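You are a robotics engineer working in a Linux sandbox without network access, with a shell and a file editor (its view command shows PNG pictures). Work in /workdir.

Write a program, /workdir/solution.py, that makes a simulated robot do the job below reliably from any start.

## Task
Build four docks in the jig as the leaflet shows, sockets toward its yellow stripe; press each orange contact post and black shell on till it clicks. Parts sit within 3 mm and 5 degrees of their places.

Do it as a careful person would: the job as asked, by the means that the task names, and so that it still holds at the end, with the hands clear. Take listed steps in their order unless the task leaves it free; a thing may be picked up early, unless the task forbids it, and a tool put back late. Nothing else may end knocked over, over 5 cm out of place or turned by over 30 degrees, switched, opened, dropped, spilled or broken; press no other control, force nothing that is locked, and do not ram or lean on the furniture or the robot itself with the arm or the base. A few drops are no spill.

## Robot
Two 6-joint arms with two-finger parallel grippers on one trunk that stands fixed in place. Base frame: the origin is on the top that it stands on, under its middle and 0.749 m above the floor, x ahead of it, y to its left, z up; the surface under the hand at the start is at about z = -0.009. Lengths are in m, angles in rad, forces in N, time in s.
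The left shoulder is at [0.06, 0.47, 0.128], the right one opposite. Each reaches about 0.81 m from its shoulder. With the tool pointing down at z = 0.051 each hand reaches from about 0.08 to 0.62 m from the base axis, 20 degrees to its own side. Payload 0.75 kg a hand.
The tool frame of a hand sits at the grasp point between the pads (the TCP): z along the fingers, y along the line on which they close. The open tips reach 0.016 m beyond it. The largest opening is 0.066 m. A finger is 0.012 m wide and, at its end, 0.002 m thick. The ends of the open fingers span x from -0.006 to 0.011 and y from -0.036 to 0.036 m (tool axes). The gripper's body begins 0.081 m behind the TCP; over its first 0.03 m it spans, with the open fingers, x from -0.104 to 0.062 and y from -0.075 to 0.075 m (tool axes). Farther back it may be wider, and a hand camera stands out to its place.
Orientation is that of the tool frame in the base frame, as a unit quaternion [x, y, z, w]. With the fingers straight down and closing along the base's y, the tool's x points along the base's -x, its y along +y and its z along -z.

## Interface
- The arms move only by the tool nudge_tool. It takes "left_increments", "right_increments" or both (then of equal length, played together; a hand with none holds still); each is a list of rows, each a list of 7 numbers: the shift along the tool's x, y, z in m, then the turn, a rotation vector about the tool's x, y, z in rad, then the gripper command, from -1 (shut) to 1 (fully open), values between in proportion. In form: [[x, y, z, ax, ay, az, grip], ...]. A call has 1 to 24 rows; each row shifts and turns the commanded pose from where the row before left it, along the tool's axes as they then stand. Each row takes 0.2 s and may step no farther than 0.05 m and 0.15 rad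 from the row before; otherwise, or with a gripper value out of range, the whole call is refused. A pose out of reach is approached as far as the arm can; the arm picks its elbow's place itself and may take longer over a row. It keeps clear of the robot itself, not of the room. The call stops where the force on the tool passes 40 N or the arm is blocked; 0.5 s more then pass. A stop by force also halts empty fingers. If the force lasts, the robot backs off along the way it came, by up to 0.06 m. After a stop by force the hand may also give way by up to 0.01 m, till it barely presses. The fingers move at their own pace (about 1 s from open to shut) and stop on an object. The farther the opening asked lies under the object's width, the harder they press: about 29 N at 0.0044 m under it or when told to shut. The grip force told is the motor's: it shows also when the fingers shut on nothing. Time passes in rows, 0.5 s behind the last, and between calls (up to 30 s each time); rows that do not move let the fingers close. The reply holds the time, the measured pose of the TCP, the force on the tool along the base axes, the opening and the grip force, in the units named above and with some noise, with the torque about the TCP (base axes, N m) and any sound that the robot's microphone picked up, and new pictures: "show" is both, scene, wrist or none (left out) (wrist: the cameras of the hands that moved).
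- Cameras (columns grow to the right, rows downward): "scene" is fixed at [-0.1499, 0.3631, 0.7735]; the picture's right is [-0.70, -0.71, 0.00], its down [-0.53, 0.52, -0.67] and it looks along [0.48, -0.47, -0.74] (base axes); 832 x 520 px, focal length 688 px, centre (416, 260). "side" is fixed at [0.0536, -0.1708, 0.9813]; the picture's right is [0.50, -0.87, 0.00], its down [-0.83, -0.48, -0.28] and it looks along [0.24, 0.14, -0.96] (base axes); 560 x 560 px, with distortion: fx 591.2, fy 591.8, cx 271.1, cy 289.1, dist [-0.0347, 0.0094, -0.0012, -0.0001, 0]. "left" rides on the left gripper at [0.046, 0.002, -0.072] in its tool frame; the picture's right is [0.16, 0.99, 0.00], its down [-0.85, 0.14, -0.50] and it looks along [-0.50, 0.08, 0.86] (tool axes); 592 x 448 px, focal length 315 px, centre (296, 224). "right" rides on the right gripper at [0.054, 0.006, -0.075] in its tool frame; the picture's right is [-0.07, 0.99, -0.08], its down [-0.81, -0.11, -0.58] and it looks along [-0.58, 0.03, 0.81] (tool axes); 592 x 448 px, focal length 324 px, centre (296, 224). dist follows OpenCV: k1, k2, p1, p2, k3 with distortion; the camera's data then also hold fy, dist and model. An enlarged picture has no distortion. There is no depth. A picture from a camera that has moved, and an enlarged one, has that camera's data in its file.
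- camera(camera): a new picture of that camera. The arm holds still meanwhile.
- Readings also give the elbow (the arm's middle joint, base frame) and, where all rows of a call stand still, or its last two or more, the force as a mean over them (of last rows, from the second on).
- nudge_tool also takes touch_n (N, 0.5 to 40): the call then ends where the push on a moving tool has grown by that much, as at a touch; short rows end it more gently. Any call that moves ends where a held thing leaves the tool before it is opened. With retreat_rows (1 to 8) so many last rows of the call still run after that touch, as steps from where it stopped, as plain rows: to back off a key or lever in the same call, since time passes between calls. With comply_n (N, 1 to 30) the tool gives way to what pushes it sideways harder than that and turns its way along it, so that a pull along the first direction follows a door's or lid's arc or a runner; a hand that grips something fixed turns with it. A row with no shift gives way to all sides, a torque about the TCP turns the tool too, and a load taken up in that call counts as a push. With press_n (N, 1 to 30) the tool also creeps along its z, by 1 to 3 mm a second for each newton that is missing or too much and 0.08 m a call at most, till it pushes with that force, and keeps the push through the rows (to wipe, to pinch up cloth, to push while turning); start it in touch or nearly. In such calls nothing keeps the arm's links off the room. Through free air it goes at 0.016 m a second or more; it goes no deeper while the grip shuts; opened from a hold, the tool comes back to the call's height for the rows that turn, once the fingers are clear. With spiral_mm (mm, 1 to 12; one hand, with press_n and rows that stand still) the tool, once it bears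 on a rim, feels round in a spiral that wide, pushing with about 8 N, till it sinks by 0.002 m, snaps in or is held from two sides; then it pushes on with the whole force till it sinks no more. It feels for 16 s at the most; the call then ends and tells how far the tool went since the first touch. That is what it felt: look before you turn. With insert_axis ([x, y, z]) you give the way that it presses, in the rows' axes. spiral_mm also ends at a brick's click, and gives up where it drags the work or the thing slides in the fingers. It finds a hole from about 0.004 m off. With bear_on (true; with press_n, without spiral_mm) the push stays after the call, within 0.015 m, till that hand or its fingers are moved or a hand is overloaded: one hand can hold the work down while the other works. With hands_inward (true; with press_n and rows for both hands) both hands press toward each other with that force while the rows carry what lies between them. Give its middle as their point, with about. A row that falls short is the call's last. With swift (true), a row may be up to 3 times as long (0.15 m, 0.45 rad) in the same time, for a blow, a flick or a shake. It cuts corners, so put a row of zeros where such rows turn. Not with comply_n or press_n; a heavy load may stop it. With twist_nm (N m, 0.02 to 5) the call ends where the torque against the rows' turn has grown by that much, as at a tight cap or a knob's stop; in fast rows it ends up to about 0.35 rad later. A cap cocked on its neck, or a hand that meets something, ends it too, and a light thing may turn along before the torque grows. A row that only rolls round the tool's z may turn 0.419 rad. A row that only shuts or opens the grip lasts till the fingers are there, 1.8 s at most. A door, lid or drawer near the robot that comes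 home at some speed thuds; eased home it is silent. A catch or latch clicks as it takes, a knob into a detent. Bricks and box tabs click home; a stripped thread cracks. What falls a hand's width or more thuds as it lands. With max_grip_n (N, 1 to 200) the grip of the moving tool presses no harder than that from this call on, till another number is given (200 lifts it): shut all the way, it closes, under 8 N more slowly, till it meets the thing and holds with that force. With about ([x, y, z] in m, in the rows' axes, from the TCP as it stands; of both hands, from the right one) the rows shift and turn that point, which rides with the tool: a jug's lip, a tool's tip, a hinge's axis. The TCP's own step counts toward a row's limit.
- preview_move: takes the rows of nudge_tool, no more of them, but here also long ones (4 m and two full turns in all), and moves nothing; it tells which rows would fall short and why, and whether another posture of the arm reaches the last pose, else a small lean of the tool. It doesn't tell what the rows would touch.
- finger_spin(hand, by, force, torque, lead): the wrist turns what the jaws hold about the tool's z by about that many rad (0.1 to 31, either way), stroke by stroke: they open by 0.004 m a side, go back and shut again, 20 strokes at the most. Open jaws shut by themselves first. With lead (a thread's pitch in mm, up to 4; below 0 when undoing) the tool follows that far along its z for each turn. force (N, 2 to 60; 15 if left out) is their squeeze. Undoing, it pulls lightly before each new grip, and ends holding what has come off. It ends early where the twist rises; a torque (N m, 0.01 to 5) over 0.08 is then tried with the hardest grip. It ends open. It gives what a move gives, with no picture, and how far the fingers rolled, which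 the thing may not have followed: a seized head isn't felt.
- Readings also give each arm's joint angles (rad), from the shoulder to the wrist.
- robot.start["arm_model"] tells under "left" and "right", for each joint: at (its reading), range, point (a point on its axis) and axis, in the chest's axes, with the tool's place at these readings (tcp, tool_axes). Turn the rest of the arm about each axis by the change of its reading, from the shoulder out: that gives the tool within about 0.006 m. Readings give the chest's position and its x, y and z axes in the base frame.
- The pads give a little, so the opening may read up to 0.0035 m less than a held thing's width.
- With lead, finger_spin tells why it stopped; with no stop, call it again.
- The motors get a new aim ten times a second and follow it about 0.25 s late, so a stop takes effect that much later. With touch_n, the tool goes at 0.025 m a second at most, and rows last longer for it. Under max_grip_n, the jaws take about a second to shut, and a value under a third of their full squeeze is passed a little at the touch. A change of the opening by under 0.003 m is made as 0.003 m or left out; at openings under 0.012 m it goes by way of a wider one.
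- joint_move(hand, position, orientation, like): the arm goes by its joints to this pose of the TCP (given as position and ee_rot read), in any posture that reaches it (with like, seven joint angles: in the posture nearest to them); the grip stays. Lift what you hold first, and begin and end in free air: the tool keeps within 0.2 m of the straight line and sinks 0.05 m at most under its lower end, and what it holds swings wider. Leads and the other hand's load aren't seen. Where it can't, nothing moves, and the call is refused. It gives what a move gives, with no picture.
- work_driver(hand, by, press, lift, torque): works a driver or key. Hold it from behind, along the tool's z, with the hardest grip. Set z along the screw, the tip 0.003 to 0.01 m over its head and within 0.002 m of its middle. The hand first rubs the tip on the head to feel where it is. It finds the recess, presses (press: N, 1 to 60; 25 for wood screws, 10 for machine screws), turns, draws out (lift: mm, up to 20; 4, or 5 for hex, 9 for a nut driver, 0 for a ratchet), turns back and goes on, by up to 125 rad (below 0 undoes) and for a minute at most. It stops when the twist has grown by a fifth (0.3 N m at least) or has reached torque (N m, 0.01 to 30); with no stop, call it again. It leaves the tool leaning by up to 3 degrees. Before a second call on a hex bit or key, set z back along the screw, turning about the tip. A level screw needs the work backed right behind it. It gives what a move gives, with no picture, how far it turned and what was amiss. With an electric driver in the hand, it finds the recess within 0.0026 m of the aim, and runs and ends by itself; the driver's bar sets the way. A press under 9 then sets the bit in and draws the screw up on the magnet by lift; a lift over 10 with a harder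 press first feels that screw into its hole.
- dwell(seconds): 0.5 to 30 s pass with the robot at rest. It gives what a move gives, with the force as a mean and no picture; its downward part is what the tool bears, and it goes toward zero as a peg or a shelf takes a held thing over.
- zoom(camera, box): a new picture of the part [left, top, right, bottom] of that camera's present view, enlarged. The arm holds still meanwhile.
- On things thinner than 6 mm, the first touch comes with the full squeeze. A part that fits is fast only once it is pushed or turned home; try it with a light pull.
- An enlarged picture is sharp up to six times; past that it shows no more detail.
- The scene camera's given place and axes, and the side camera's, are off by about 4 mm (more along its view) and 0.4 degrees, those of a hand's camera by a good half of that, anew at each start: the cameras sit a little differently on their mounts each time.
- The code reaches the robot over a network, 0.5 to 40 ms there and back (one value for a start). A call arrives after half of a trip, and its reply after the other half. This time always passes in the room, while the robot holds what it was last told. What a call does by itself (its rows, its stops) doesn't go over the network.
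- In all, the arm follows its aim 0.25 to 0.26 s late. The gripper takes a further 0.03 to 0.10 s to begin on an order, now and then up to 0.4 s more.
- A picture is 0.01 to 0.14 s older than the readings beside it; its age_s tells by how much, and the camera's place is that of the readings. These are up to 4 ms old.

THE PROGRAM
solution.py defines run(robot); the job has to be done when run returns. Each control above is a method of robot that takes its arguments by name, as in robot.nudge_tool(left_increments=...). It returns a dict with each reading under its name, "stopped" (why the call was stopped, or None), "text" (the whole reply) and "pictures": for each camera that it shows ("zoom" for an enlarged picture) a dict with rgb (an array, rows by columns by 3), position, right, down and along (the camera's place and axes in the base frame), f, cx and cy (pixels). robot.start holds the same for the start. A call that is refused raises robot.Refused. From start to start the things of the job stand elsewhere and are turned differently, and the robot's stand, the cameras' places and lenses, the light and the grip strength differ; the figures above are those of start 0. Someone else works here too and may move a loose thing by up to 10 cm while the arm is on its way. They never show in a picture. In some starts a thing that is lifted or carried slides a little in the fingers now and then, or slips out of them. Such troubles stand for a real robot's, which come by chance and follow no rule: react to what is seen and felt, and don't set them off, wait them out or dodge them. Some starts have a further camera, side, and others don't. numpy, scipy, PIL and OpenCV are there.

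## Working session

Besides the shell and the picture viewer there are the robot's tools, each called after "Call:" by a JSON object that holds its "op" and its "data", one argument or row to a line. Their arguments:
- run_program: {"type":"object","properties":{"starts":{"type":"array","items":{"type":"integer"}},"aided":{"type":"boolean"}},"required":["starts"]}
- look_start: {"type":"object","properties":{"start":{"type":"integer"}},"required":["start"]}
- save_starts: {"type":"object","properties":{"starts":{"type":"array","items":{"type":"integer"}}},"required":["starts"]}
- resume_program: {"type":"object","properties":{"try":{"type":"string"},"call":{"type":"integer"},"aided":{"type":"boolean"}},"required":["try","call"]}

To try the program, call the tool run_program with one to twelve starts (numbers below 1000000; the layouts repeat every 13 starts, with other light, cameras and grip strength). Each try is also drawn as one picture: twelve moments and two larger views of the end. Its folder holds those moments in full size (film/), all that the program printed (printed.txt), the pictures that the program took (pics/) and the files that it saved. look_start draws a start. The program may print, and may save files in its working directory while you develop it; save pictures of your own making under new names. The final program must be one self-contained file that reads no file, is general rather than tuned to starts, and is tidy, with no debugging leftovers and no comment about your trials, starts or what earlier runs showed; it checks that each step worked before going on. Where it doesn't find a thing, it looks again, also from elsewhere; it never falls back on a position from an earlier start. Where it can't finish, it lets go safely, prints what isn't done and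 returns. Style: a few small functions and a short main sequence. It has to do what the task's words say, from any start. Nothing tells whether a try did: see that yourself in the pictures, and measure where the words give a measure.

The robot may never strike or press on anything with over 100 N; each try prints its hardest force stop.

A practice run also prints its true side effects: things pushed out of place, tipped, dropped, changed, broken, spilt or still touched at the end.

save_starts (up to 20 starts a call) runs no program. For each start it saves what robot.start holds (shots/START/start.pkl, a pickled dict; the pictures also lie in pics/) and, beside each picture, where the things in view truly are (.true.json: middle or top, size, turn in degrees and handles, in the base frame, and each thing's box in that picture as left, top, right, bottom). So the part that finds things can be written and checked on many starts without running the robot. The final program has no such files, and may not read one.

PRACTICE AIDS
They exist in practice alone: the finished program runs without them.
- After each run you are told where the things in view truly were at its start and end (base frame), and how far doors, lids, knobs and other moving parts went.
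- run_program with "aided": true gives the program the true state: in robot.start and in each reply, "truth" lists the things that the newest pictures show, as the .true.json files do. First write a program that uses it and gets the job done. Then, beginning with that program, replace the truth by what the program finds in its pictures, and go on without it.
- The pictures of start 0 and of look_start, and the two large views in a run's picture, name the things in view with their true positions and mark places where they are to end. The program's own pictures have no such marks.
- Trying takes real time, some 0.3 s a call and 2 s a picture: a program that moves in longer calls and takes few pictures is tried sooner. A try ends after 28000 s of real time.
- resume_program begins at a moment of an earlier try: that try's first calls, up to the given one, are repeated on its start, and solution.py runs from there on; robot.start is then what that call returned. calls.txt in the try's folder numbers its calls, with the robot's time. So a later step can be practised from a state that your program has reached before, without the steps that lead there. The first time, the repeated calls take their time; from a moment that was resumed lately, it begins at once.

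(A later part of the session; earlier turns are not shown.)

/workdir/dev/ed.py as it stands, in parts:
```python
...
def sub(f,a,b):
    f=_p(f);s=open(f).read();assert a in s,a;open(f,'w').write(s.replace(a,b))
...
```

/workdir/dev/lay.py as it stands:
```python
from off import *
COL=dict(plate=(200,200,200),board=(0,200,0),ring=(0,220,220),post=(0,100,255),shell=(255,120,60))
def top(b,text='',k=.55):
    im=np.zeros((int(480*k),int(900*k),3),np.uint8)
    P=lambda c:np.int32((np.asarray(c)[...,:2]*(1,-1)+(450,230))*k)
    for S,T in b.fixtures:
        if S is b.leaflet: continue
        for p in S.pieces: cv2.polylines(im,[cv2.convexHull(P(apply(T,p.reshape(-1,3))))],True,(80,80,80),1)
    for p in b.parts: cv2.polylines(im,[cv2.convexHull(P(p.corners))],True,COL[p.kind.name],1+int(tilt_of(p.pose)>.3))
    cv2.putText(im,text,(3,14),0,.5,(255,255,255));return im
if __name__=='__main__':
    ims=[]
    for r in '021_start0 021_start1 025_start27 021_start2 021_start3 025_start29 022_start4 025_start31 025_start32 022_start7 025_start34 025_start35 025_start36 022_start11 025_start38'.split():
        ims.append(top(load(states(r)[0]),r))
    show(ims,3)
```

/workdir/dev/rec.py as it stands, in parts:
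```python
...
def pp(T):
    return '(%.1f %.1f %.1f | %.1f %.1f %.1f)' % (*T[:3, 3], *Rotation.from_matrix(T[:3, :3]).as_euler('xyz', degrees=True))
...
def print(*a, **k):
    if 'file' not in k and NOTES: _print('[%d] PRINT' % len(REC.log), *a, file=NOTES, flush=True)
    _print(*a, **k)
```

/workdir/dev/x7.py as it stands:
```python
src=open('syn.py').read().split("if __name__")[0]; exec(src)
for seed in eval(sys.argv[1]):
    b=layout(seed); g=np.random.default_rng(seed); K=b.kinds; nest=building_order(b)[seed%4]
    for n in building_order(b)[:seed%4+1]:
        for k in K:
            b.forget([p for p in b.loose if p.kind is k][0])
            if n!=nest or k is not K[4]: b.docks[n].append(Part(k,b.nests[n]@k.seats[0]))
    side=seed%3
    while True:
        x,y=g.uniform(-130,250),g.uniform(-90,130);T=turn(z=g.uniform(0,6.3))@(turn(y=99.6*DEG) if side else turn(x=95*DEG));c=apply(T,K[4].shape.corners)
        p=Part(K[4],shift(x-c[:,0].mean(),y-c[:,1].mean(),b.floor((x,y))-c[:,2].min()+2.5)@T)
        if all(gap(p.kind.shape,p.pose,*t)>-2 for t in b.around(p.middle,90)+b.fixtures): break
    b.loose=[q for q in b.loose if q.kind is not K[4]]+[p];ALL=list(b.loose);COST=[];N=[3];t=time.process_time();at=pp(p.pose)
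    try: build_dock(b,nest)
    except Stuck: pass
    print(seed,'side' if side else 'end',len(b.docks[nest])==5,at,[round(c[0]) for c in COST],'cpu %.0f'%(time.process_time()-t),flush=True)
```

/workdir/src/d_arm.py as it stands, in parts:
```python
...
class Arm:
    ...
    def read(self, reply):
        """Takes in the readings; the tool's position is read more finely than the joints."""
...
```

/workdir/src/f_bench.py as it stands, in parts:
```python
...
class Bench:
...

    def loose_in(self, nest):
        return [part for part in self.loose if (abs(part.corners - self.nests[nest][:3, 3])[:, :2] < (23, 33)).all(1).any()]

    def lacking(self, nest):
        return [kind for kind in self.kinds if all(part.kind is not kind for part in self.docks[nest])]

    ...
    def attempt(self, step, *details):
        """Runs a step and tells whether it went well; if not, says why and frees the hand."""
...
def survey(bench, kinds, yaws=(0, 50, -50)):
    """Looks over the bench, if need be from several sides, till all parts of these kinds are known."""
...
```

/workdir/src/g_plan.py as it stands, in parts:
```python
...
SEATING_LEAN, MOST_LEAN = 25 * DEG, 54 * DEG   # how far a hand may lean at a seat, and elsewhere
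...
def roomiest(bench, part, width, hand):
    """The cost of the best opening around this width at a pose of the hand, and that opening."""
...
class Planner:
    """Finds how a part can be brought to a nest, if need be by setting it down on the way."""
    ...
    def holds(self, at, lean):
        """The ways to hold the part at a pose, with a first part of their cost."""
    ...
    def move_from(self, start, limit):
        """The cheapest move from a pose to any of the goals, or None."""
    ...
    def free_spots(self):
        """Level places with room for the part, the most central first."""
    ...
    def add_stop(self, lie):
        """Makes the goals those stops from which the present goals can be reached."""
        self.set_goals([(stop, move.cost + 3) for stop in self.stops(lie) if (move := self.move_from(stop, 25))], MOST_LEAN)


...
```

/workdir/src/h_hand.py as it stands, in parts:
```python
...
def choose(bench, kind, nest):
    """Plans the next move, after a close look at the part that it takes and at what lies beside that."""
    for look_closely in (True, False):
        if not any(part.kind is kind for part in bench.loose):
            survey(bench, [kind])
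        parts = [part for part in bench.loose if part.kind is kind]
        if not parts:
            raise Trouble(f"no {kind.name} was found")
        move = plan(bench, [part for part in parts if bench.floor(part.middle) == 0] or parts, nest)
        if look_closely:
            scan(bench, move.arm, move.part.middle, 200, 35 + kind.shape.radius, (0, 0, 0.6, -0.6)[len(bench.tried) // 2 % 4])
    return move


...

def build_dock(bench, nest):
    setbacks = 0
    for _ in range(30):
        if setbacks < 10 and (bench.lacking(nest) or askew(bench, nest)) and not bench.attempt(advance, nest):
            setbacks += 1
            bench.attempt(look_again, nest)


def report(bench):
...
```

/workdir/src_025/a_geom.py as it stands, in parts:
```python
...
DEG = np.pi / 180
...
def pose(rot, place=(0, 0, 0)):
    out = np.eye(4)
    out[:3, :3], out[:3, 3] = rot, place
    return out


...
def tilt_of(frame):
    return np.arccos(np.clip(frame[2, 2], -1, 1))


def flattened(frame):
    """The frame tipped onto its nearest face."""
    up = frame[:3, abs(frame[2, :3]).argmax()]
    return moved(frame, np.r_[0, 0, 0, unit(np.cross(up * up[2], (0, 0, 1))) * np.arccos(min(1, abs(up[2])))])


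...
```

```bash
cd /workdir/dev; cat syn.py; (python w4.py '02[56]*' > /tmp/w4.out 2>&1 &) ; sleep 570; cat /tmp/w4.out
```

```text
import os; os.environ['OMP_NUM_THREADS']=os.environ['OPENBLAS_NUM_THREADS']='1'
exec(open('off.py').read())
import warnings; warnings.filterwarnings('ignore')
from lay import top
R='021_start0 025_start27 021_start2 025_start29 022_start4 025_start31 025_start32 022_start7 025_start34 025_start35 025_start36 022_start11 025_start38'.split()
def layout(seed):
    g=np.random.default_rng(seed); pick=lambda:load(states(R[g.integers(13)])[0])
    b=pick(); J=shift(g.uniform(160,285),g.uniform(-75,45),inv(b.arms[0].base)[2,3])@turn(z=g.uniform(-105,-77)*DEG)
    D=inv(J)@inv(b.arms[0].base)
    for a in b.arms:
        a.base=D@a.base; a.trim=np.eye(4); a.angles=a.aim=a.chain.angles(a.rest()); a.opening=a.width=66
    b.busy=None; b.loose=[]; b.tried=[]
    def free(p,fix=True): return all(gap(p.kind.shape,p.pose,*t)>.3 for t in b.around(p.middle,90)+(b.fixtures if fix else b.fixtures[:1]))
    def drop(kind,x,y,lie):
        T=turn(z=g.uniform(0,6.3))@lie; c=apply(T,kind.shape.corners)
        return Part(kind,shift(x-c[:,0].mean(),y-c[:,1].mean(),b.floor((x,y))-c[:,2].min())@T)
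    for k in (0,1,4,2):
        while True:
            o=pick(); ps=[Part(b.kinds[k],pose(p.pose[:3,:3],p.pose[:3,3]*b.scale/o.scale)) for p in o.loose if p.kind.name==b.kinds[k].name]
            if k in (0,4): ps=[drop(p.kind,*(p.middle[:2]+g.normal(0,6,2)),np.eye(4)) for p in ps]
            if len(ps)==4 and all(free(p,k in (0,4)) for p in ps) and all(gap(p.kind.shape,p.pose,q.kind.shape,q.pose)>.3 for p,q in itertools.combinations(ps,2)): break
        b.loose+=ps
    for k in range(4):
        while True:
            x,y=42.6*k+24+g.normal(0,25),87+g.normal(0,18)
            far=k==3 and g.random()<.45
            if far: x,y=g.uniform(180,230),g.uniform(-95,-25)
            p=drop(b.kinds[3],x,y,turn(x=90*DEG) if far or g.random()<.55 else np.eye(4))
            if free(p): break
        b.loose.append(p)
    return b
def _follow(s,path,learn=True): s.angles=s.aim=path[-1]; s.width=s.opening or s.width
Arm.follow=_follow
Arm.jump=lambda s,h:_follow(s,[s.chain.angles(h)])
def _grip(s,o,force=200): s.opening=o; s.width=o or CUR[0].grip.width
Arm.grip=_grip
def _push(s,f): s.clicked|=f>0
Arm.push=_push
Arm.look=lambda *a:None
def scan(bench,arm,target,distance,reach,yaw=0.):
    bench.face(arm,np.r_[target[:2],TRAY],distance,yaw)
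    bench.loose+=[p for p in ALL if p not in bench.loose and not any(q.kind is p.kind and norm(q.middle-p.middle)<3 for d in bench.docks for q in d)]
track=lambda *a,**k:True
refit=lambda *a,**k:True
sight_nest=lambda *a,**k:None
def _see(s): s.part.pose=s.arm.hand@s.held
Hold.see=_see
_lg=Hold.let_go
def lg(s):
    try: _lg(s)
    finally: s.part.pose=s.goal
Hold.let_go=lg
CUR=[None,None];_plan=plan
def plan(bench,parts,nest):
    key=(nest,len(bench.tried),[p.pose.tobytes() for p in bench.parts])
    if CUR[1]!=key:
        t=time.process_time(); CUR[0]=m=_plan(bench,parts,nest); CUR[1]=key; COST.append((m.cost,m.part.kind.name,time.process_time()-t))
        if V: print('PLAN',m.part.kind.name,nest,'%.1f'%m.cost,m.arm.name,pp(m.part.pose),'grip',pp(m.grip.hand),'to',pp(m.goal),m.opening-m.grip.width,flush=True)
    return CUR[0]
V=os.environ.get('V')
class Stuck(Exception): pass
_la=look_again
def look_again(bench,nest):
    N[0]+=1
    if N[0]>3: raise Stuck
    _la(bench,nest)
if __name__=='__main__':
  for seed in eval(sys.argv[1]):
    b=layout(seed); ALL=list(b.loose); COST=[]; N=[0]; t=time.process_time(); ok=True
    if V: cv2.imwrite('/tmp/a.png',top(b,str(seed),1.2))
    try:
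        for nest in building_order(b): build_dock(b,nest)
        for nest in range(4): b.attempt(review,nest)
        b.attempt(Bench.park)
    except Stuck: ok=False
    ok=ok and all(len(d)==5 for d in b.docks)
    print('seed',seed,'OK' if ok else 'FAIL',pp(inv(b.arms[0].base)),'moves',len(COST),'worst',['%.0f %s'%c[:2] for c in sorted(COST)[-3:]],'cpu %.0f'%(time.process_time()-t),flush=True)
```

```bash
sleep 60; cat /tmp/w4.out; ps aux | grep w4 | head -3
```

```text
(no output)
```

```bash
sleep 120; cat /tmp/w4.out; ps aux | grep w4 | head -3
```

```text
(no output)
```

```bash
for i in $(seq 55); do pgrep -f w4.py >/dev/null || break; sleep 10; done; cat /tmp/w4.out; ps aux | grep w4 | head -3
```

```text
025/32 1114 shell ok 1>1 tilt 3>3 0.90>0.9 0.9 t3.2 d0.0
025/36 86 plate ok 1>1 tilt 4>4 0.97>0.97 t1.2 d3.3
025/36 928 plate ok 1>1 tilt 4>4 0.88>0.88 0.87 t3.2 d1.2
026/28 91 ring ok 1>1 tilt 15>15 0.99>0.43 0.99 t0.3 d0.0
026/28 100 ring ok 1>1 tilt 20>20 1.00>0.77 1.0 t0.4 d0.9
026/28 105 ring ok 1>1 tilt 16>16 0.98>0.63 0.98 t0.5 d0.5
026/28 239 ring ok 1>1 tilt 15>15 0.99>0.44 0.99 t0.5 d0.3
026/28 358 ring ok 1>1 tilt 15>15 0.99>0.42 0.99 t0.3 d0.0
026/28 394 ring ok 1>1 tilt 15>15 0.98>0.54 0.98 t0.4 d0.0
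026/28 395 ring ok 1>1 tilt 24>24 0.99>0.49 0.99 t0.5 d0.1
026/28 398 plate ok 1>1 tilt 13>13 0.96>0.84 0.96 t4.4 d0.0
026/28 402 plate ok 1>1 tilt 13>13 0.94>0.8 0.94 t4.1 d0.0
026/28 477 ring ok 1>1 tilt 24>24 1.00>0.49 1.0 t0.6 d0.0
026/28 744 ring ok 1>1 tilt 15>15 0.98>0.56 0.98 t0.4 d0.1
026/28 1248 shell ok 1>1 tilt 6>6 0.95>0.95 t4.2 d0.0
026/28 1251 shell ok 1>1 tilt 5>5 0.92>0.92 0.96 t8.2 d0.0
026/28 1289 shell ok 1>1 tilt 4>4 0.85>0.85 0.85 t8.2 d0.0
026/28 1292 shell ok 1>1 tilt 7>7 0.92>0.85 0.92 t8.3 d0.0
026/28 1395 plate ok 1>1 tilt 1>0 0.79>0.79 0.79 t7.4 d3.8
026/28 1448 plate ok 1>1 tilt 1>0 0.79>0.79 0.78 t7.0 d3.5
026/33 75 ring ok 1>1 tilt 30>30 0.99>0.49 0.99 t0.3 d0.8
026/33 101 ring ok 1>1 tilt 30>30 1.00>0.61 1.0 t0.4 d0.9
026/33 778 ring ok 1>1 tilt 29>29 1.00>0.57 1.0 t0.5 d0.4
026/33 1025 ring ok 1>1 tilt 28>28 0.99>0.52 0.99 t0.4 d0.1
026/37 333 shell ok 1>1 tilt 3>3 0.89>0.89 0.89 t2.9 d0.7
026/45 112 shell ok 1>1 tilt 3>3 0.93>0.93 0.93 t3.2 d0.0
026/45 1150 shell ok 1>1 tilt 3>3 0.94>0.94 t1.5 d0.0
1222 1.2246480452422264 rings untilted 8
agent    15431  0.0  0.0   4320  2620 ?        S    19:46   0:00 grep w4
```

```bash
cd /workdir/dev; cat > x8.py <<'E'
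src=open('x7.py').read().replace("try: build_dock(b,nest)","try: probe(b,p,nest)")
def probe(b,p,nest):
    P=Planner(b,p,nest)
    print(' spots',[pp(s) for s in P.free_spots()[:6]])
    H=list(P.holds(p.pose,MOST_LEAN))
    print(' holds at start',len(H),sorted((round(c+roomiest(b,p,g.width,p.pose@g.hand)[0]),round(c),a.name,round(g.width),round(tilt_of(p.pose@g.hand)/DEG)) for c,a,g in H)[:8])
    for stops in (1,2):
        P.add_stop(np.eye(4) if stops==1 else flattened(p.pose))
        print(' level',stops,len(P.ends),sorted(round(c) for v in P.ends.values() for c,_ in v)[:5], (m:=P.move_from(p.pose,99)) and m.cost)
exec(src)
E
time python x8.py "[1,5,7,11,12,14,18,19,23]"
```

```text
 spots ['(-58.7 -97.8 -19.3 | 0.0 0.0 0.0)', '(-34.2 0.0 0.0 | 0.0 0.0 0.0)', '(-146.7 -97.8 -19.3 | 0.0 0.0 0.0)', '(34.2 0.0 0.0 | 0.0 0.0 0.0)', '(58.7 -97.8 -19.3 | 0.0 0.0 0.0)', '(-200.5 107.6 -13.4 | 0.0 0.0 0.0)']
 holds at start 0 []
 level 1 212 [7, 7, 7, 7, 7] None
 level 2 8 [28, 28, 28, 28, 28] None
1 side False (-96.4 83.3 10.3 | 180.0 80.4 14.3) [] cpu 12
 spots ['(-35.9 0.0 0.0 | 0.0 0.0 0.0)', '(35.9 0.0 0.0 | 0.0 0.0 0.0)', '(-61.6 -102.6 -20.2 | 0.0 0.0 0.0)', '(-153.9 -102.6 -20.2 | 0.0 0.0 0.0)', '(153.9 -102.6 -20.2 | 0.0 0.0 0.0)', '(-195.0 0.0 -14.1 | 0.0 0.0 0.0)']
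 holds at start 2 [(3849, 7, 'right', 61, 48), (224941279, 6, 'right', 61, 48)]
 level 1 212 [7, 7, 7, 7, 7] None
 level 2 8 [28, 28, 28, 28, 28] None
5 side False (126.2 76.0 10.7 | 180.0 80.4 -97.9) [] cpu 12
 spots ['(-62.9 -104.9 -20.7 | 0.0 0.0 0.0)', '(157.3 -104.9 -20.7 | 0.0 0.0 0.0)', '(199.2 0.0 -14.4 | 0.0 0.0 0.0)', '(-157.3 -104.9 -20.7 | 0.0 0.0 0.0)', '(215.0 115.4 -14.4 | 0.0 0.0 0.0)', '(-215.0 115.4 -14.4 | 0.0 0.0 0.0)']
 holds at start 2 [(49, 7, 'right', 62, 48), (1824, 6, 'right', 62, 48)]
 level 1 212 [8, 8, 8, 8, 8] 63.542351061701446
 level 2 8 [28, 29, 29, 29, 29] 77.77460180441413
7 side False (101.4 132.7 10.8 | -180.0 80.4 100.0) [] cpu 12
 spots ['(-150.2 -100.1 -19.7 | 0.0 0.0 0.0)', '(-205.3 110.1 -13.7 | 0.0 0.0 0.0)', '(-190.2 0.0 -13.7 | 0.0 0.0 0.0)', '(190.2 0.0 -13.7 | 0.0 0.0 0.0)', '(205.3 110.1 -13.7 | 0.0 0.0 0.0)', '(-255.3 20.0 -13.7 | 0.0 0.0 0.0)']
 holds at start 4 [(305, 6, 'right', 59, 48), (305, 7, 'left', 59, 48), (912, 6, 'right', 59, 48), (913, 7, 'left', 59, 48)]
 level 1 212 [7, 7, 8, 8, 8] None
 level 2 8 [28, 28, 28, 28, 28] None
11 side False (194.1 61.2 10.5 | 180.0 80.4 5.0) [] cpu 12
 spots ['(-36.1 0.0 0.0 | 0.0 0.0 0.0)', '(-61.9 -103.2 -20.3 | 0.0 0.0 0.0)', '(36.1 0.0 0.0 | 0.0 0.0 0.0)', '(61.9 -103.2 -20.3 | 0.0 0.0 0.0)', '(-154.8 -103.2 -20.3 | 0.0 0.0 0.0)', '(108.4 0.0 0.0 | 0.0 0.0 0.0)']
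 holds at start 0 []
 level 1 212 [7, 7, 7, 7, 8] None
 level 2 24 [19, 19, 19, 19, 19] None
12 end False (-87.8 -10.3 34.8 | 95.0 -0.0 83.2) [] cpu 12
 spots ['(35.0 0.0 0.0 | 0.0 0.0 0.0)', '(150.2 -100.1 -19.7 | 0.0 0.0 0.0)', '(190.2 0.0 -13.7 | 0.0 0.0 0.0)', '(-205.3 110.1 -13.7 | 0.0 0.0 0.0)', '(255.3 20.0 -13.7 | 0.0 0.0 0.0)']
 holds at start 2 [(1416, 6, 'right', 59, 48), (21022, 6, 'right', 59, 48)]
 level 1 212 [7, 8, 8, 8, 8] None
 level 2 8 [28, 29, 29, 29, 29] None
14 side False (111.2 -104.6 4.5 | 180.0 80.4 -124.5) [] cpu 11
 spots ['(-35.6 0.0 0.0 | 0.0 0.0 0.0)', '(-60.9 -101.6 -20.0 | 0.0 0.0 0.0)', '(-152.4 -101.6 -20.0 | 0.0 0.0 0.0)', '(-208.2 111.7 -13.9 | 0.0 0.0 0.0)', '(-193.0 0.0 -13.9 | 0.0 0.0 0.0)', '(152.4 -101.6 -20.0 | 0.0 0.0 0.0)']
 holds at start 0 []
 level 1 212 [7, 7, 7, 8, 8] None
 level 2 24 [19, 20, 20, 20, 20] None
18 end False (-88.0 99.9 20.4 | 95.0 0.0 -156.4) [] cpu 15
 spots ['(-61.9 -103.2 -20.3 | 0.0 0.0 0.0)', '(61.9 -103.2 -20.3 | 0.0 0.0 0.0)', '(-154.8 -103.2 -20.3 | 0.0 0.0 0.0)', '(-211.6 113.5 -14.1 | 0.0 0.0 0.0)', '(-196.1 0.0 -14.1 | 0.0 0.0 0.0)', '(154.8 -103.2 -20.3 | 0.0 0.0 0.0)']
 holds at start 2 [(72025, 7, 'right', 61, 48), (1161956209, 7, 'right', 61, 48)]
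 level 1 212 [8, 8, 8, 8, 8] None
 level 2 8 [29, 29, 29, 29, 29] None
19 side False (35.3 88.6 10.7 | 180.0 80.4 -81.1) [] cpu 14
 spots ['(-150.5 -100.3 -19.8 | 0.0 0.0 0.0)', '(-205.7 110.4 -13.7 | 0.0 0.0 0.0)', '(-190.7 0.0 -13.7 | 0.0 0.0 0.0)', '(150.5 -100.3 -19.8 | 0.0 0.0 0.0)', '(-255.9 20.1 -13.7 | 0.0 0.0 0.0)', '(190.7 0.0 -13.7 | 0.0 0.0 0.0)']
 holds at start 4 [(49, 6, 'left', 59, 48), (49, 6, 'right', 59, 48), (66, 7, 'left', 59, 48), (66, 7, 'right', 59, 48)]
 level 1 212 [8, 8, 8, 8, 8] 65.57348370531031
 level 2 8 [29, 29, 29, 29, 29] 78.77052349199903
23 side False (-37.9 72.1 24.2 | -180.0 80.4 95.9) [] cpu 13
real	2m0.018s
user	1m59.749s
sys	0m0.068s
```

```bash
cd /workdir/dev; cat ed.py; (V=1 python syn.py "range(100,110)" > /tmp/s1.out 2>&1 &); V=1 timeout 570 python syn.py "range(110,120)" > /tmp/s2.out 2>&1; grep -h '^seed\|Setback' /tmp/s1.out /tmp/s2.out; grep -h 'PLAN shell' /tmp/s1.out /tmp/s2.out | sed 's/.*grip//; s/ to .*//' | awk '{print $5,$6,$7}' | sort | uniq -c | sort -rn
```

```text
def _p(f): return '/workdir/'+(f if '/' in f else 'src/'+f+'.py')
def sub(f,a,b):
    f=_p(f);s=open(f).read();assert a in s,a;open(f,'w').write(s.replace(a,b))
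def cut(f,a,b,new):
    f=_p(f);s=open(f).read();i=s.index(a);j=s.index(b,i+1) if b else len(s);open(f,'w').write(s[:i]+new+s[j:])
seed 100 OK (234.6 -40.3 12.7 | 0.0 0.0 -103.8) moves 23 worst ['7 plate', '11 post', '15 post'] cpu 40
seed 101 OK (204.9 19.2 13.4 | 0.0 0.0 -88.4) moves 26 worst ['15 post', '16 post', '21 post'] cpu 87
seed 102 OK (233.2 23.9 18.2 | 0.0 0.0 -96.7) moves 23 worst ['8 shell', '12 post', '13 post'] cpu 46
seed 103 OK (188.0 -53.2 11.0 | 0.0 0.0 -80.9) moves 24 worst ['11 post', '20 post', '25 post'] cpu 74
seed 104 OK (246.5 -49.1 12.7 | 0.0 0.0 -101.5) moves 21 worst ['6 board', '7 shell', '8 plate'] cpu 35
seed 105 OK (283.9 -63.4 13.0 | 0.0 0.0 -90.8) moves 24 worst ['11 post', '13 post', '19 post'] cpu 55
seed 106 OK (165.1 -60.3 11.0 | 0.0 0.0 -92.0) moves 22 worst ['6 ring', '9 shell', '15 post'] cpu 47
seed 107 OK (219.7 -14.7 17.0 | 0.0 0.0 -84.4) moves 25 worst ['11 post', '16 post', '24 post'] cpu 69
seed 108 OK (239.0 -60.9 11.0 | 0.0 0.0 -95.2) moves 25 worst ['12 post', '13 post', '21 post'] cpu 57
seed 110 OK (224.1 10.5 11.0 | 0.0 0.0 -90.9) moves 21 worst ['7 ring', '9 shell', '15 post'] cpu 37
seed 111 OK (181.2 -14.3 21.2 | 0.0 0.0 -86.6) moves 26 worst ['11 post', '15 post', '22 post'] cpu 87
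seed 112 OK (265.5 20.8 14.2 | 0.0 0.0 -104.5) moves 23 worst ['9 shell', '12 post', '14 post'] cpu 48
seed 113 OK (178.9 -57.6 13.0 | 0.0 0.0 -87.9) moves 24 worst ['11 post', '20 post', '21 post'] cpu 71
seed 114 OK (177.8 -23.0 14.2 | 0.0 0.0 -85.3) moves 25 worst ['11 post', '15 post', '23 post'] cpu 77
seed 115 OK (235.5 -9.7 17.5 | 0.0 0.0 -82.0) moves 25 worst ['11 post', '15 post', '16 post'] cpu 81
seed 116 OK (269.6 39.9 13.0 | 0.0 0.0 -78.4) moves 24 worst ['11 post', '14 post', '17 post'] cpu 62
seed 117 OK (179.7 -2.5 17.0 | 0.0 0.0 -94.9) moves 21 worst ['9 shell', '9 shell', '12 post'] cpu 40
     69 0.0 0.0 -90.0)
      3 0.0 8.0 -90.0)
      2 0.0 16.0 -90.0)
      2 0.0 0.0 90.0)
      1 0.0 -8.0 90.0)
      1 0.0 -8.0 -90.0)
      1 0.0 -24.0 -90.0)
      1 -0.0 24.0 90.0)
```

```bash
cd /workdir/dev; cat > e.py <<'E'
from ed import *
sub('f_bench','''    def loose_in(self, nest):
''','''    def stock(self, kind):
        return [part for part in self.loose if part.kind is kind]

    def loose_in(self, nest):
''')
sub('h_hand','''        if not any(part.kind is kind for part in bench.loose):
            survey(bench, [kind])
        parts = [part for part in bench.loose if part.kind is kind]
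''','''        if not bench.stock(kind):
            survey(bench, [kind])
        parts = bench.stock(kind)
''')
sub('h_hand','''def build_dock(bench, nest):
    setbacks = 0
''','''def build_dock(bench, nest):
    """Works on a dock till it is done or there have been too many setbacks; a part that can't be found counts as several."""
    setbacks = 0
''')
sub('h_hand','''            setbacks += 1
            bench.attempt(look_again, nest)
''','''            bench.attempt(look_again, nest)
            setbacks += 1 if all(map(bench.stock, bench.lacking(nest)[:1])) else 4
''')
E
python e.py; cat rec.py; ls ../start0/pics; ls ../runs | tail -30; df -h /workdir | tail -1
```

```text
# ================================================================ DEV
import pickle, time, traceback
np.set_printoptions(precision=2, suppress=True, linewidth=220)
class Recorder:
    def __init__(s, robot):
        s.robot = robot; s.start = robot.start; s.Refused = robot.Refused; s.log = []; s.real = 0
    def __getattr__(s, name):
        def call(**kw):
            t = time.time()
            try: r = getattr(s.robot, name)(**kw)
            except s.Refused as e:
                note('REFUSED', name, e); s.log.append((name, kw, dict(refused=str(e)))); raise
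            s.real += time.time() - t
            k = dict(r); k['pictures'] = {c: {a: b for a, b in p.items() if a != 'rgb'} for c, p in r.get('pictures', {}).items()}
            s.log.append((name, kw, k)); return r
        return call
REC = None; NOTES = None; DATA = []
def note(*a):
    print('[%d]' % len(REC.log), *[('%.2f' % x) if isinstance(x, (float, np.floating)) else x for x in a], file=NOTES, flush=True)
def pp(T):
    return '(%.1f %.1f %.1f | %.1f %.1f %.1f)' % (*T[:3, 3], *Rotation.from_matrix(T[:3, :3]).as_euler('xyz', degrees=True))
def dd(d): return np.r_[d[:3], d[3:] / DEG]
_follow = Arm.follow
def follow(s, path, *a, **k):
    q0, lag, fr = s.angles, s.lag.copy(), s.friction.copy()
    _follow(s, path, *a, **k)
    DATA.append(dict(k='follow', n=len(REC.log), h=s.name, q0=q0, goal=path[-1], prev=([q0] + list(path))[-2], q=s.angles, aim=s.aim, lag=lag, fr=fr, rows=len(path), lev=s.chain.levers(s.angles)))
Arm.follow = follow
_main = globals().get('run')
def run(robot):
    global REC, NOTES
    REC = Recorder(robot); NOTES = NOTES or open('notes.txt', 'w'); t = time.time()
    try: (globals().get('main') or _main)(REC)
    except Exception: print(traceback.format_exc()[-1500:])
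    finally:
        if type(robot).__name__ != 'Replay': pickle.dump(dict(start=robot.start, log=REC.log, data=DATA), open('rec.pkl', 'wb'))
_view_of = Arm.view_of
def view_of(s, p):
    v = _view_of(s, p); v.n = len(REC.log); v.arm = s.name; v.width = s.width
    if p is not s.lens: DATA.append(dict(k='view', n=v.n, h=s.name, cam=v.camera, hand=s.hand, w=s.width, grey=s.grey))
    return v
Arm.view_of = view_of
_identify = identify
def identify(bench, arm, kind, place):
    FINDS.clear(); r = _identify(bench, arm, kind, place)
    if r: LAST[0] = min(FINDS, key=lambda f: norm(between(f[0], r.pose)[3:]) + (norm(f[0][:2, 3] - r.pose[:2, 3]) > 12))
    DATA.append(dict(k='identify', n=len(REC.log), kind=kind.name, place=place, scale=bench.scale, grey=arm.grey, res=LAST[0], ok=r is not None, parts=[(p.kind.name, p.pose) for p in bench.parts]))
    note('  identify', kind.name, pp(LAST[0][0]), LAST[0][1], 'ok' if r else 'NO'); return r
LAST = [None]; _find = View.find
def find(s, *a, **k):
    LAST[0] = _find(s, *a, **k); FINDS[:] = FINDS[-1:] + LAST; return LAST[0]
FINDS = []
View.find = find
import os, resource
class _P(pickle.Pickler):
    def persistent_id(s, o):
        if o is REC: return 'robot'
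        if isinstance(o, Kind): return 'kind ' + o.name
        if isinstance(o, type) and o.__name__ in ('Arm', 'Chain', 'Part', 'Shape', 'Bench'): return o.__name__
def checkpoint(bench, tag='', **extra):
    with open('state_%d.pkl' % len(REC.log), 'wb') as f:
        pickle.dump(bench.scale, f); _P(f).dump((dict(arms=bench.arms, loose=bench.loose, docks=bench.docks, busy=bench.busy, tried=bench.tried, clicks=bench.clicks), extra))
    note('CHECKPOINT', tag)
def restore(path=None):
    f = open(path or open('/workdir/dev/resume.txt').read().strip(), 'rb'); scale = pickle.load(f)
    g = globals(); keep = g['Arm'], g['calibrate']; g['Arm'] = lambda *a: None; g['calibrate'] = lambda a: scale
    kinds = kinds_of_parts(scale)
    class U(pickle.Unpickler):
        def persistent_load(s, k):
            return REC if k == 'robot' else keep[0] if k == 'Arm' else [x for x in kinds if x.name == k[5:]][0] if k.startswith('kind ') else g[k]
    d, extra = U(f).load(); arms = list(d['arms']); g['Arm'] = lambda *a: arms.pop(0)
    b = Bench(REC); g['Arm'], g['calibrate'] = keep; b.__dict__.update(d); b.kinds = kinds
    for a in b.arms:
        if a.name + '_width' in REC.start:
            old = a.hand; a.read(REC.start); note('restored', a.name, dd(between(old, a.hand)))
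    return b, extra
def tracker(fn, held):
    def call(bench, view, part, *a):
        guess = part.pose; FITS.clear(); r = fn(bench, view, part, *a)
        if held: LAST[0] = [x for x in FITS if x[0] is part.pose][0]
        DATA.append(dict(k='track', n=view.n, kind=part.kind.name, guess=guess, scale=bench.scale, res=LAST[0], cam=view.camera, args=(a[:2], held), parts=[(p.kind.name, p.pose) for p in bench.parts if p is not part and norm(p.middle - part.middle) < 130]))
        if not QUIET or not r: note('  held' if held else '  track', part.kind.name, pp(LAST[0][0]), LAST[0][1], 'moved', ds(between(guess, LAST[0][0])))
        SC.append(LAST[0][1]); return r
    return call
track, track_held = tracker(track, None), tracker(track_held, True)
import collections
FITS = collections.deque(maxlen=200); _fit = View.fit
def fit(s, *a, **k):
    FITS.append(_fit(s, *a, **k)); return FITS[-1]
View.fit = fit
QUIET = False; SC = []
def ds(d): return '[%.2f %.2f %.2f|%.1f %.1f %.1f]' % tuple(dd(d))
def fz(arm): return 'F(%.0f %.0f %.0f)' % tuple(arm.reply[arm.name + '_wrist_force'])
_sight_nest = sight_nest
def sight_nest(bench, arm, view, nest, cover=()):
    cam = view.camera
    try: _sight_nest(bench, arm, view, nest, cover)
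    finally:
        SC.append(LAST[0][1]); DATA.append(dict(k='track', n=view.n, kind='jig', res=LAST[0], cam=cam))
        if not QUIET: note('  jig', pp(LAST[0][0]), LAST[0][1])
_miss = Hold.miss
def miss(s, nest):
    global QUIET
    QUIET = True; SC.clear(); h = s.held
    try: r = _miss(s, nest)
    finally: QUIET = False
    N = s.bench.nests[nest]
    note('  miss', ds(r), 'sc', *SC, 'goal', ds(between(s.move.goal, s.goal)), 'trim', ds(between(N, s.arm.trim @ N)), 'slid %.1f' % norm((h - s.held)[:3, 3]), fz(s.arm))
    DATA.append(dict(k='miss', n=len(REC.log), kind=s.part.kind.name, miss=r, h=s.arm.name, hand=s.arm.hand, q=s.arm.angles)); return r
Hold.miss = miss
_push = Arm.push
def push(s, force):
    H = s.hand; _push(s, force); note('  push', force, fz(s), ds(between(H, s.hand)), s.reply.get('heard') or '')
Arm.push = push
_plan = plan
def plan(bench, parts, nest):
    t = time.process_time(); m = _plan(bench, parts, nest)
    note('PLAN', m.part.kind.name, nest, m.cost, m.arm.name, pp(m.part.pose), 'grip', pp(m.grip.hand), 'to', pp(m.goal), 'spare %.0f' % (m.opening - m.grip.width), 'cpu %.1f' % (time.process_time() - t), 'lag', (m.arm.lag * 1e3).round()); return m
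_advance = advance
def advance(bench, nest):
    name = (bench.lacking(nest) or bench.kinds)[0].name
    checkpoint(bench, '%s nest %d %s' % (name, nest, [sum(p.kind is k for p in bench.parts) for k in bench.kinds]))
    if os.path.exists('/workdir/dev/STOP'): raise RuntimeError('stop file')
    TRIES.append((name, nest))
    if TRIES.count(TRIES[-1]) > 9: raise RuntimeError('too many tries')
    return _advance(bench, nest)
_refit = refit
def refit(bench, view, part, cover=()):
    ok = _refit(bench, view, part, cover); r = FITS[-1]; SC.append(r[1])
    DATA.append(dict(k='refit', n=view.n, kind=part.kind.name, res=r, cam=view.camera, guess=part.pose))
    if not ok or (not QUIET and r[1] != 0.5): note('  refit', part.kind.name, pp(r[0]), r[1])
    return ok
_plan_aside = plan_aside
def plan_aside(bench, part, nest):
    m = _plan_aside(bench, part, nest); note('ASIDE', m.part.kind.name, m.cost, m.arm.name, pp(m.part.pose), 'to', pp(m.goal)); return m
import warnings; warnings.filterwarnings('ignore', 'Gimbal')
TRIES = []
_inspect = inspect
def inspect(bench, arm, part, nest):
    try: _inspect(bench, arm, part, nest)
    finally:
        d = min((between(bench.nests[nest] @ s, LAST[0][0]) for s in part.kind.seats), key=lambda d: norm(d[3:]))
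        DATA.append(dict(k='inspect', n=len(REC.log), kind=part.kind.name, off=d, score=LAST[0][1])); note('  inspect', ds(d))
_settle = Arm.settle
def settle(s, goal, slack, point=np.eye(4)):
    n = len(REC.log); _settle(s, goal, slack, point)
    DATA.append(dict(k='settle', n=len(REC.log), steps=len(REC.log) - n, slack=slack, miss=between(s.hand @ point, goal @ point), q=s.angles))
Arm.settle = settle
_grip = Arm.grip
def grip(s, opening, force=200):
    _grip(s, opening, force); note('  grip %.1f got %.1f' % (opening, s.width), pp(s.hand))
Arm.grip = grip
_print = print
def print(*a, **k):
    if 'file' not in k and NOTES: _print('[%d] PRINT' % len(REC.log), *a, file=NOTES, flush=True)
    _print(*a, **k)
000_left.json
000_left.png
000_right.json
000_right.png
000_scene.json
000_scene.png
000_side.json
000_side.png
021_start3
021_start4
021_start5
022_start10
022_start11
022_start12
022_start4
022_start6
022_start7
022_start8
022_start9
023_start9
024_start9
025_start27
025_start29
025_start31
025_start32
025_start34
025_start35
025_start36
025_start38
026_start26
026_start28
026_start30
026_start33
026_start37
026_start42
026_start45
026_start48
027_start28
/dev/vda        252G  8.0G   74G  10% /
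```

View /workdir/start0/pics/000_scene.png

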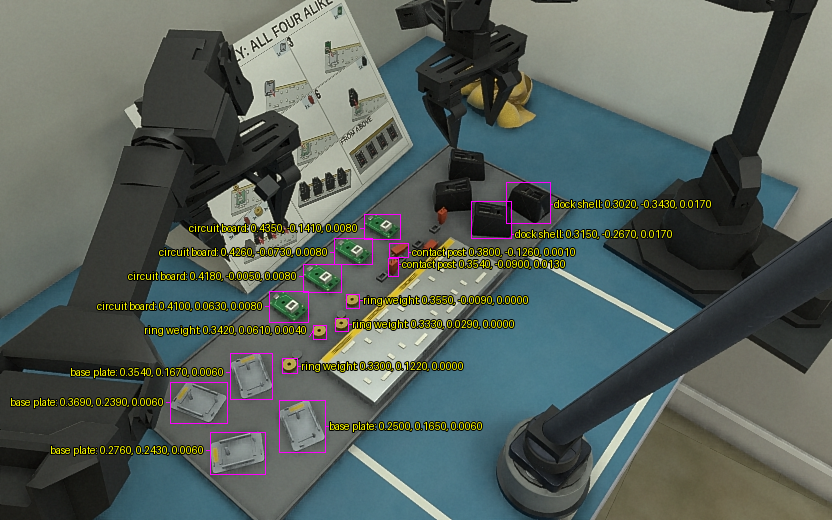

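```bash
cd /workdir; grep -n "stock" src/*.py; python - <<'E'
import ast,glob
src=''.join(open(f).read() for f in sorted(glob.glob('/workdir/src/*.py')))
t=ast.parse(src)
for n in ast.walk(t):
    if isinstance(n,(ast.FunctionDef,ast.ClassDef)) and not ast.get_docstring(n): print(n.name,n.end_lineno-n.lineno+1,end='; ')
print()
print(sorted(((n.end_lineno-n.lineno+1,n.name) for n in ast.walk(t) if isinstance(n,ast.FunctionDef)))[-10:])
import re
names=[n.name for n in ast.walk(t) if isinstance(n,(ast.FunctionDef,ast.ClassDef))]
print('unused',[n for n in names if len(re.findall(r'\b'+n+r'\b',src))<2])
print('longest',max(map(len,src.split('\n'))), sum(len(l)>130 for l in src.split('\n')))
E
python -m pyflakes --version
```

```text
src/f_bench.py:112:    def stock(self, kind):
src/h_hand.py:244:        if not bench.stock(kind):
src/h_hand.py:246:        parts = bench.stock(kind)
src/h_hand.py:356:            setbacks += 1 if all(map(bench.stock, bench.lacking(nest)[:1])) else 4
pose 4; shift 2; turn 2; apply 2; unit 2; yaw_of 2; tilt_of 2; along 2; circle 3; box 2; jig_shape 4; plate_shape 7; board_shape 5; ring_shape 2; post_shape 4; shell_shape 6; best_of 2; angle_about 2; Grip 4; Kind 13; Part 11; yawed 2; Move 7; hand_shapes 2; askew 2; report 4; run 12; __init__ 17; __init__ 6; pixels 3; on_level 3; per_mm 2; colours 2; __init__ 4; links 6; hand 2; __init__ 13; ask 5; hand 2; force 2; holding 2; bend 2; hand_at 2; reaches 2; grip 3; go 2; lift 2; view_of 2; misses 9; middle 2; corners 2; grips 4; lying 3; seats 2; __init__ 10; parts 2; fixtures 2; forget 2; stock 2; loose_in 2; lacking 2; from_pole 2; around 2; park 5; __init__ 3; fitted 5; freed 3; __init__ 4; carry 4; let_go 7; line_up 7; best_from 2; spun 2; burden 2; 
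[(18, 'scan'), (20, 'carry_out'), (20, 'identify'), (20, 'sight_jig'), (21, 'search'), (22, 'track_held'), (24, 'pick'), (27, 'seat'), (28, 'kinds_of_parts'), (30, 'fit')]
unused ['run']
longest 144 21
python3.13: No module named pyflakes
```

```bash
cd /workdir; cp -r src src_027; awk 'length>120' src/*.py | wc -l; grep -nE '^.{131,}$' src/*.py
```

```text
56
src/b_shapes.py:89:    return Shape([*roots, box(21, 76, 95, 120), box(38, 38, 120, 240), box(12, 14, 86, 130, 0, -49), box(50, 30, 117, 175, 0, 67)], step=5)
src/b_shapes.py:142:    body = [outline(6.6 - bevel, 4.23 - bevel, z, 0.71 - bevel) for bevel, z in ((0.5, 7.02), (0, 7.52), (0, 25.31), (0.5, 25.81))]
src/e_calib.py:37:            found, score = best_of(view.fit(jig, start, 6, (20, 20, 20, 0.2, 0.2, 0.2)) for start in view.search(jig, guesses, 15)[:3])
src/e_calib.py:68:        jig, score = view.find(jig_shape(scale), [turn(z=by * DEG) for by in (0, -1, 1, -2, 2)], 20, (10, 10, 10, 0.1, 0.1, 0.1), tries=1)
src/f_bench.py:54:        return [Grip(shift(0, y * scale, z * scale + 4 * abs(np.sin(pitch))) @ turn(z=yaw * DEG) @ turn(x=roll * DEG) @ turn(y=pitch),
src/f_bench.py:59:        return [Grip(shift(z=z * scale) @ turn(z=(spin + face) * DEG) @ turn(x=90 * DEG) @ turn(z=(closing + yaw) * DEG) @ shift(z=-depth)
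src/f_bench.py:60:                     @ turn(y=pitch * DEG), width * scale, cost) for face in (0, 180) for yaw in (0, 180) for pitch in range(-32, 33, 16)]
src/f_bench.py:65:    lying_post = lying(13.2, 16, 0, 90, 1, 0) + lying(8.5, 16, 90, 90, 1, 0) + lying(31, 16, 0, 0, 1, 2) + lying(31, 16, 90, 0, 1, 2)
src/f_bench.py:73:            Kind("post", post_shape(scale), "orange", (0, 0, 16), 9, lies=yawed((), 10, 180) + yawed([90], 10) + yawed([0, 90], 10),
src/f_bench.py:146:        return min((along(way, lengths(way), np.linspace(0, lengths(way)[-1], 2 + int(lengths(way)[-1] / 5))) for way in ways), key=burden)
src/f_bench.py:171:        heights = np.maximum((clear - 0.7 * abs(lengths(way)[:, None] - lengths(way))).max(1), np.linspace(start[2], end[2], len(way)))
src/f_bench.py:264:                same = [other for other in bench.parts if other.kind is kind and norm(other.middle - part.middle) < 0.5 * kind.shape.radius + 2]
src/f_bench.py:270:    likely, rest = [(80, 110), (255, 115), (255, 10)], [(200, -90), (70, -90), (75, 10), (390, 20), (380, 130), (170, 170), (0, 170)]
src/g_plan.py:61:    return 3 * tilt_of(hand) + 0.3 * (1 - hand[1, 0]) + 5 * np.exp((0.27 - angles[2]) / 0.4) + 0.5 * abs(angles[3]) + used ** 2 / 2
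src/g_plan.py:117:        places += [(side * x, y) for side in (1, -1) for x, y in ((190, 0), (255, 20), (205, 110), (60, -100), (150, -100), (65, 113))]
src/g_plan.py:128:        return [spot @ spun @ lie for spot in self.free_spots()[:6] for spun in yawed((), 45 if tilt_of(self.part.pose) > 0.7 else 180)]
src/g_plan.py:138:    planner.set_goals([(stop, 4 * tilt_of(lie)) for lie in (np.eye(4), flattened(part.pose)) for stop in planner.stops(lie)], MOST_LEAN)
src/h_hand.py:8:    found, score = view.find(part.kind.shape, guesses, reach, (5, 5, 5, tilt, tilt, 0.15), bench.around(part.middle, 130, part), 2)
src/h_hand.py:79:            if not track(bench, arm.look(part.corners, 12), part, 8, 0.004 + 0.3 * norm(between(part.pose, flattened(part.pose)))):
src/h_hand.py:311:    whole = Part(replace(dock[0].kind, name="dock", grips=[replace(grip, hand=places[outer] @ grip.hand) for grip in outer.kind.grips],
src/h_hand.py:312:                         shape=Shape([apply(places[part], piece) for part in dock for piece in part.kind.shape.pieces])), dock[0].pose)
```

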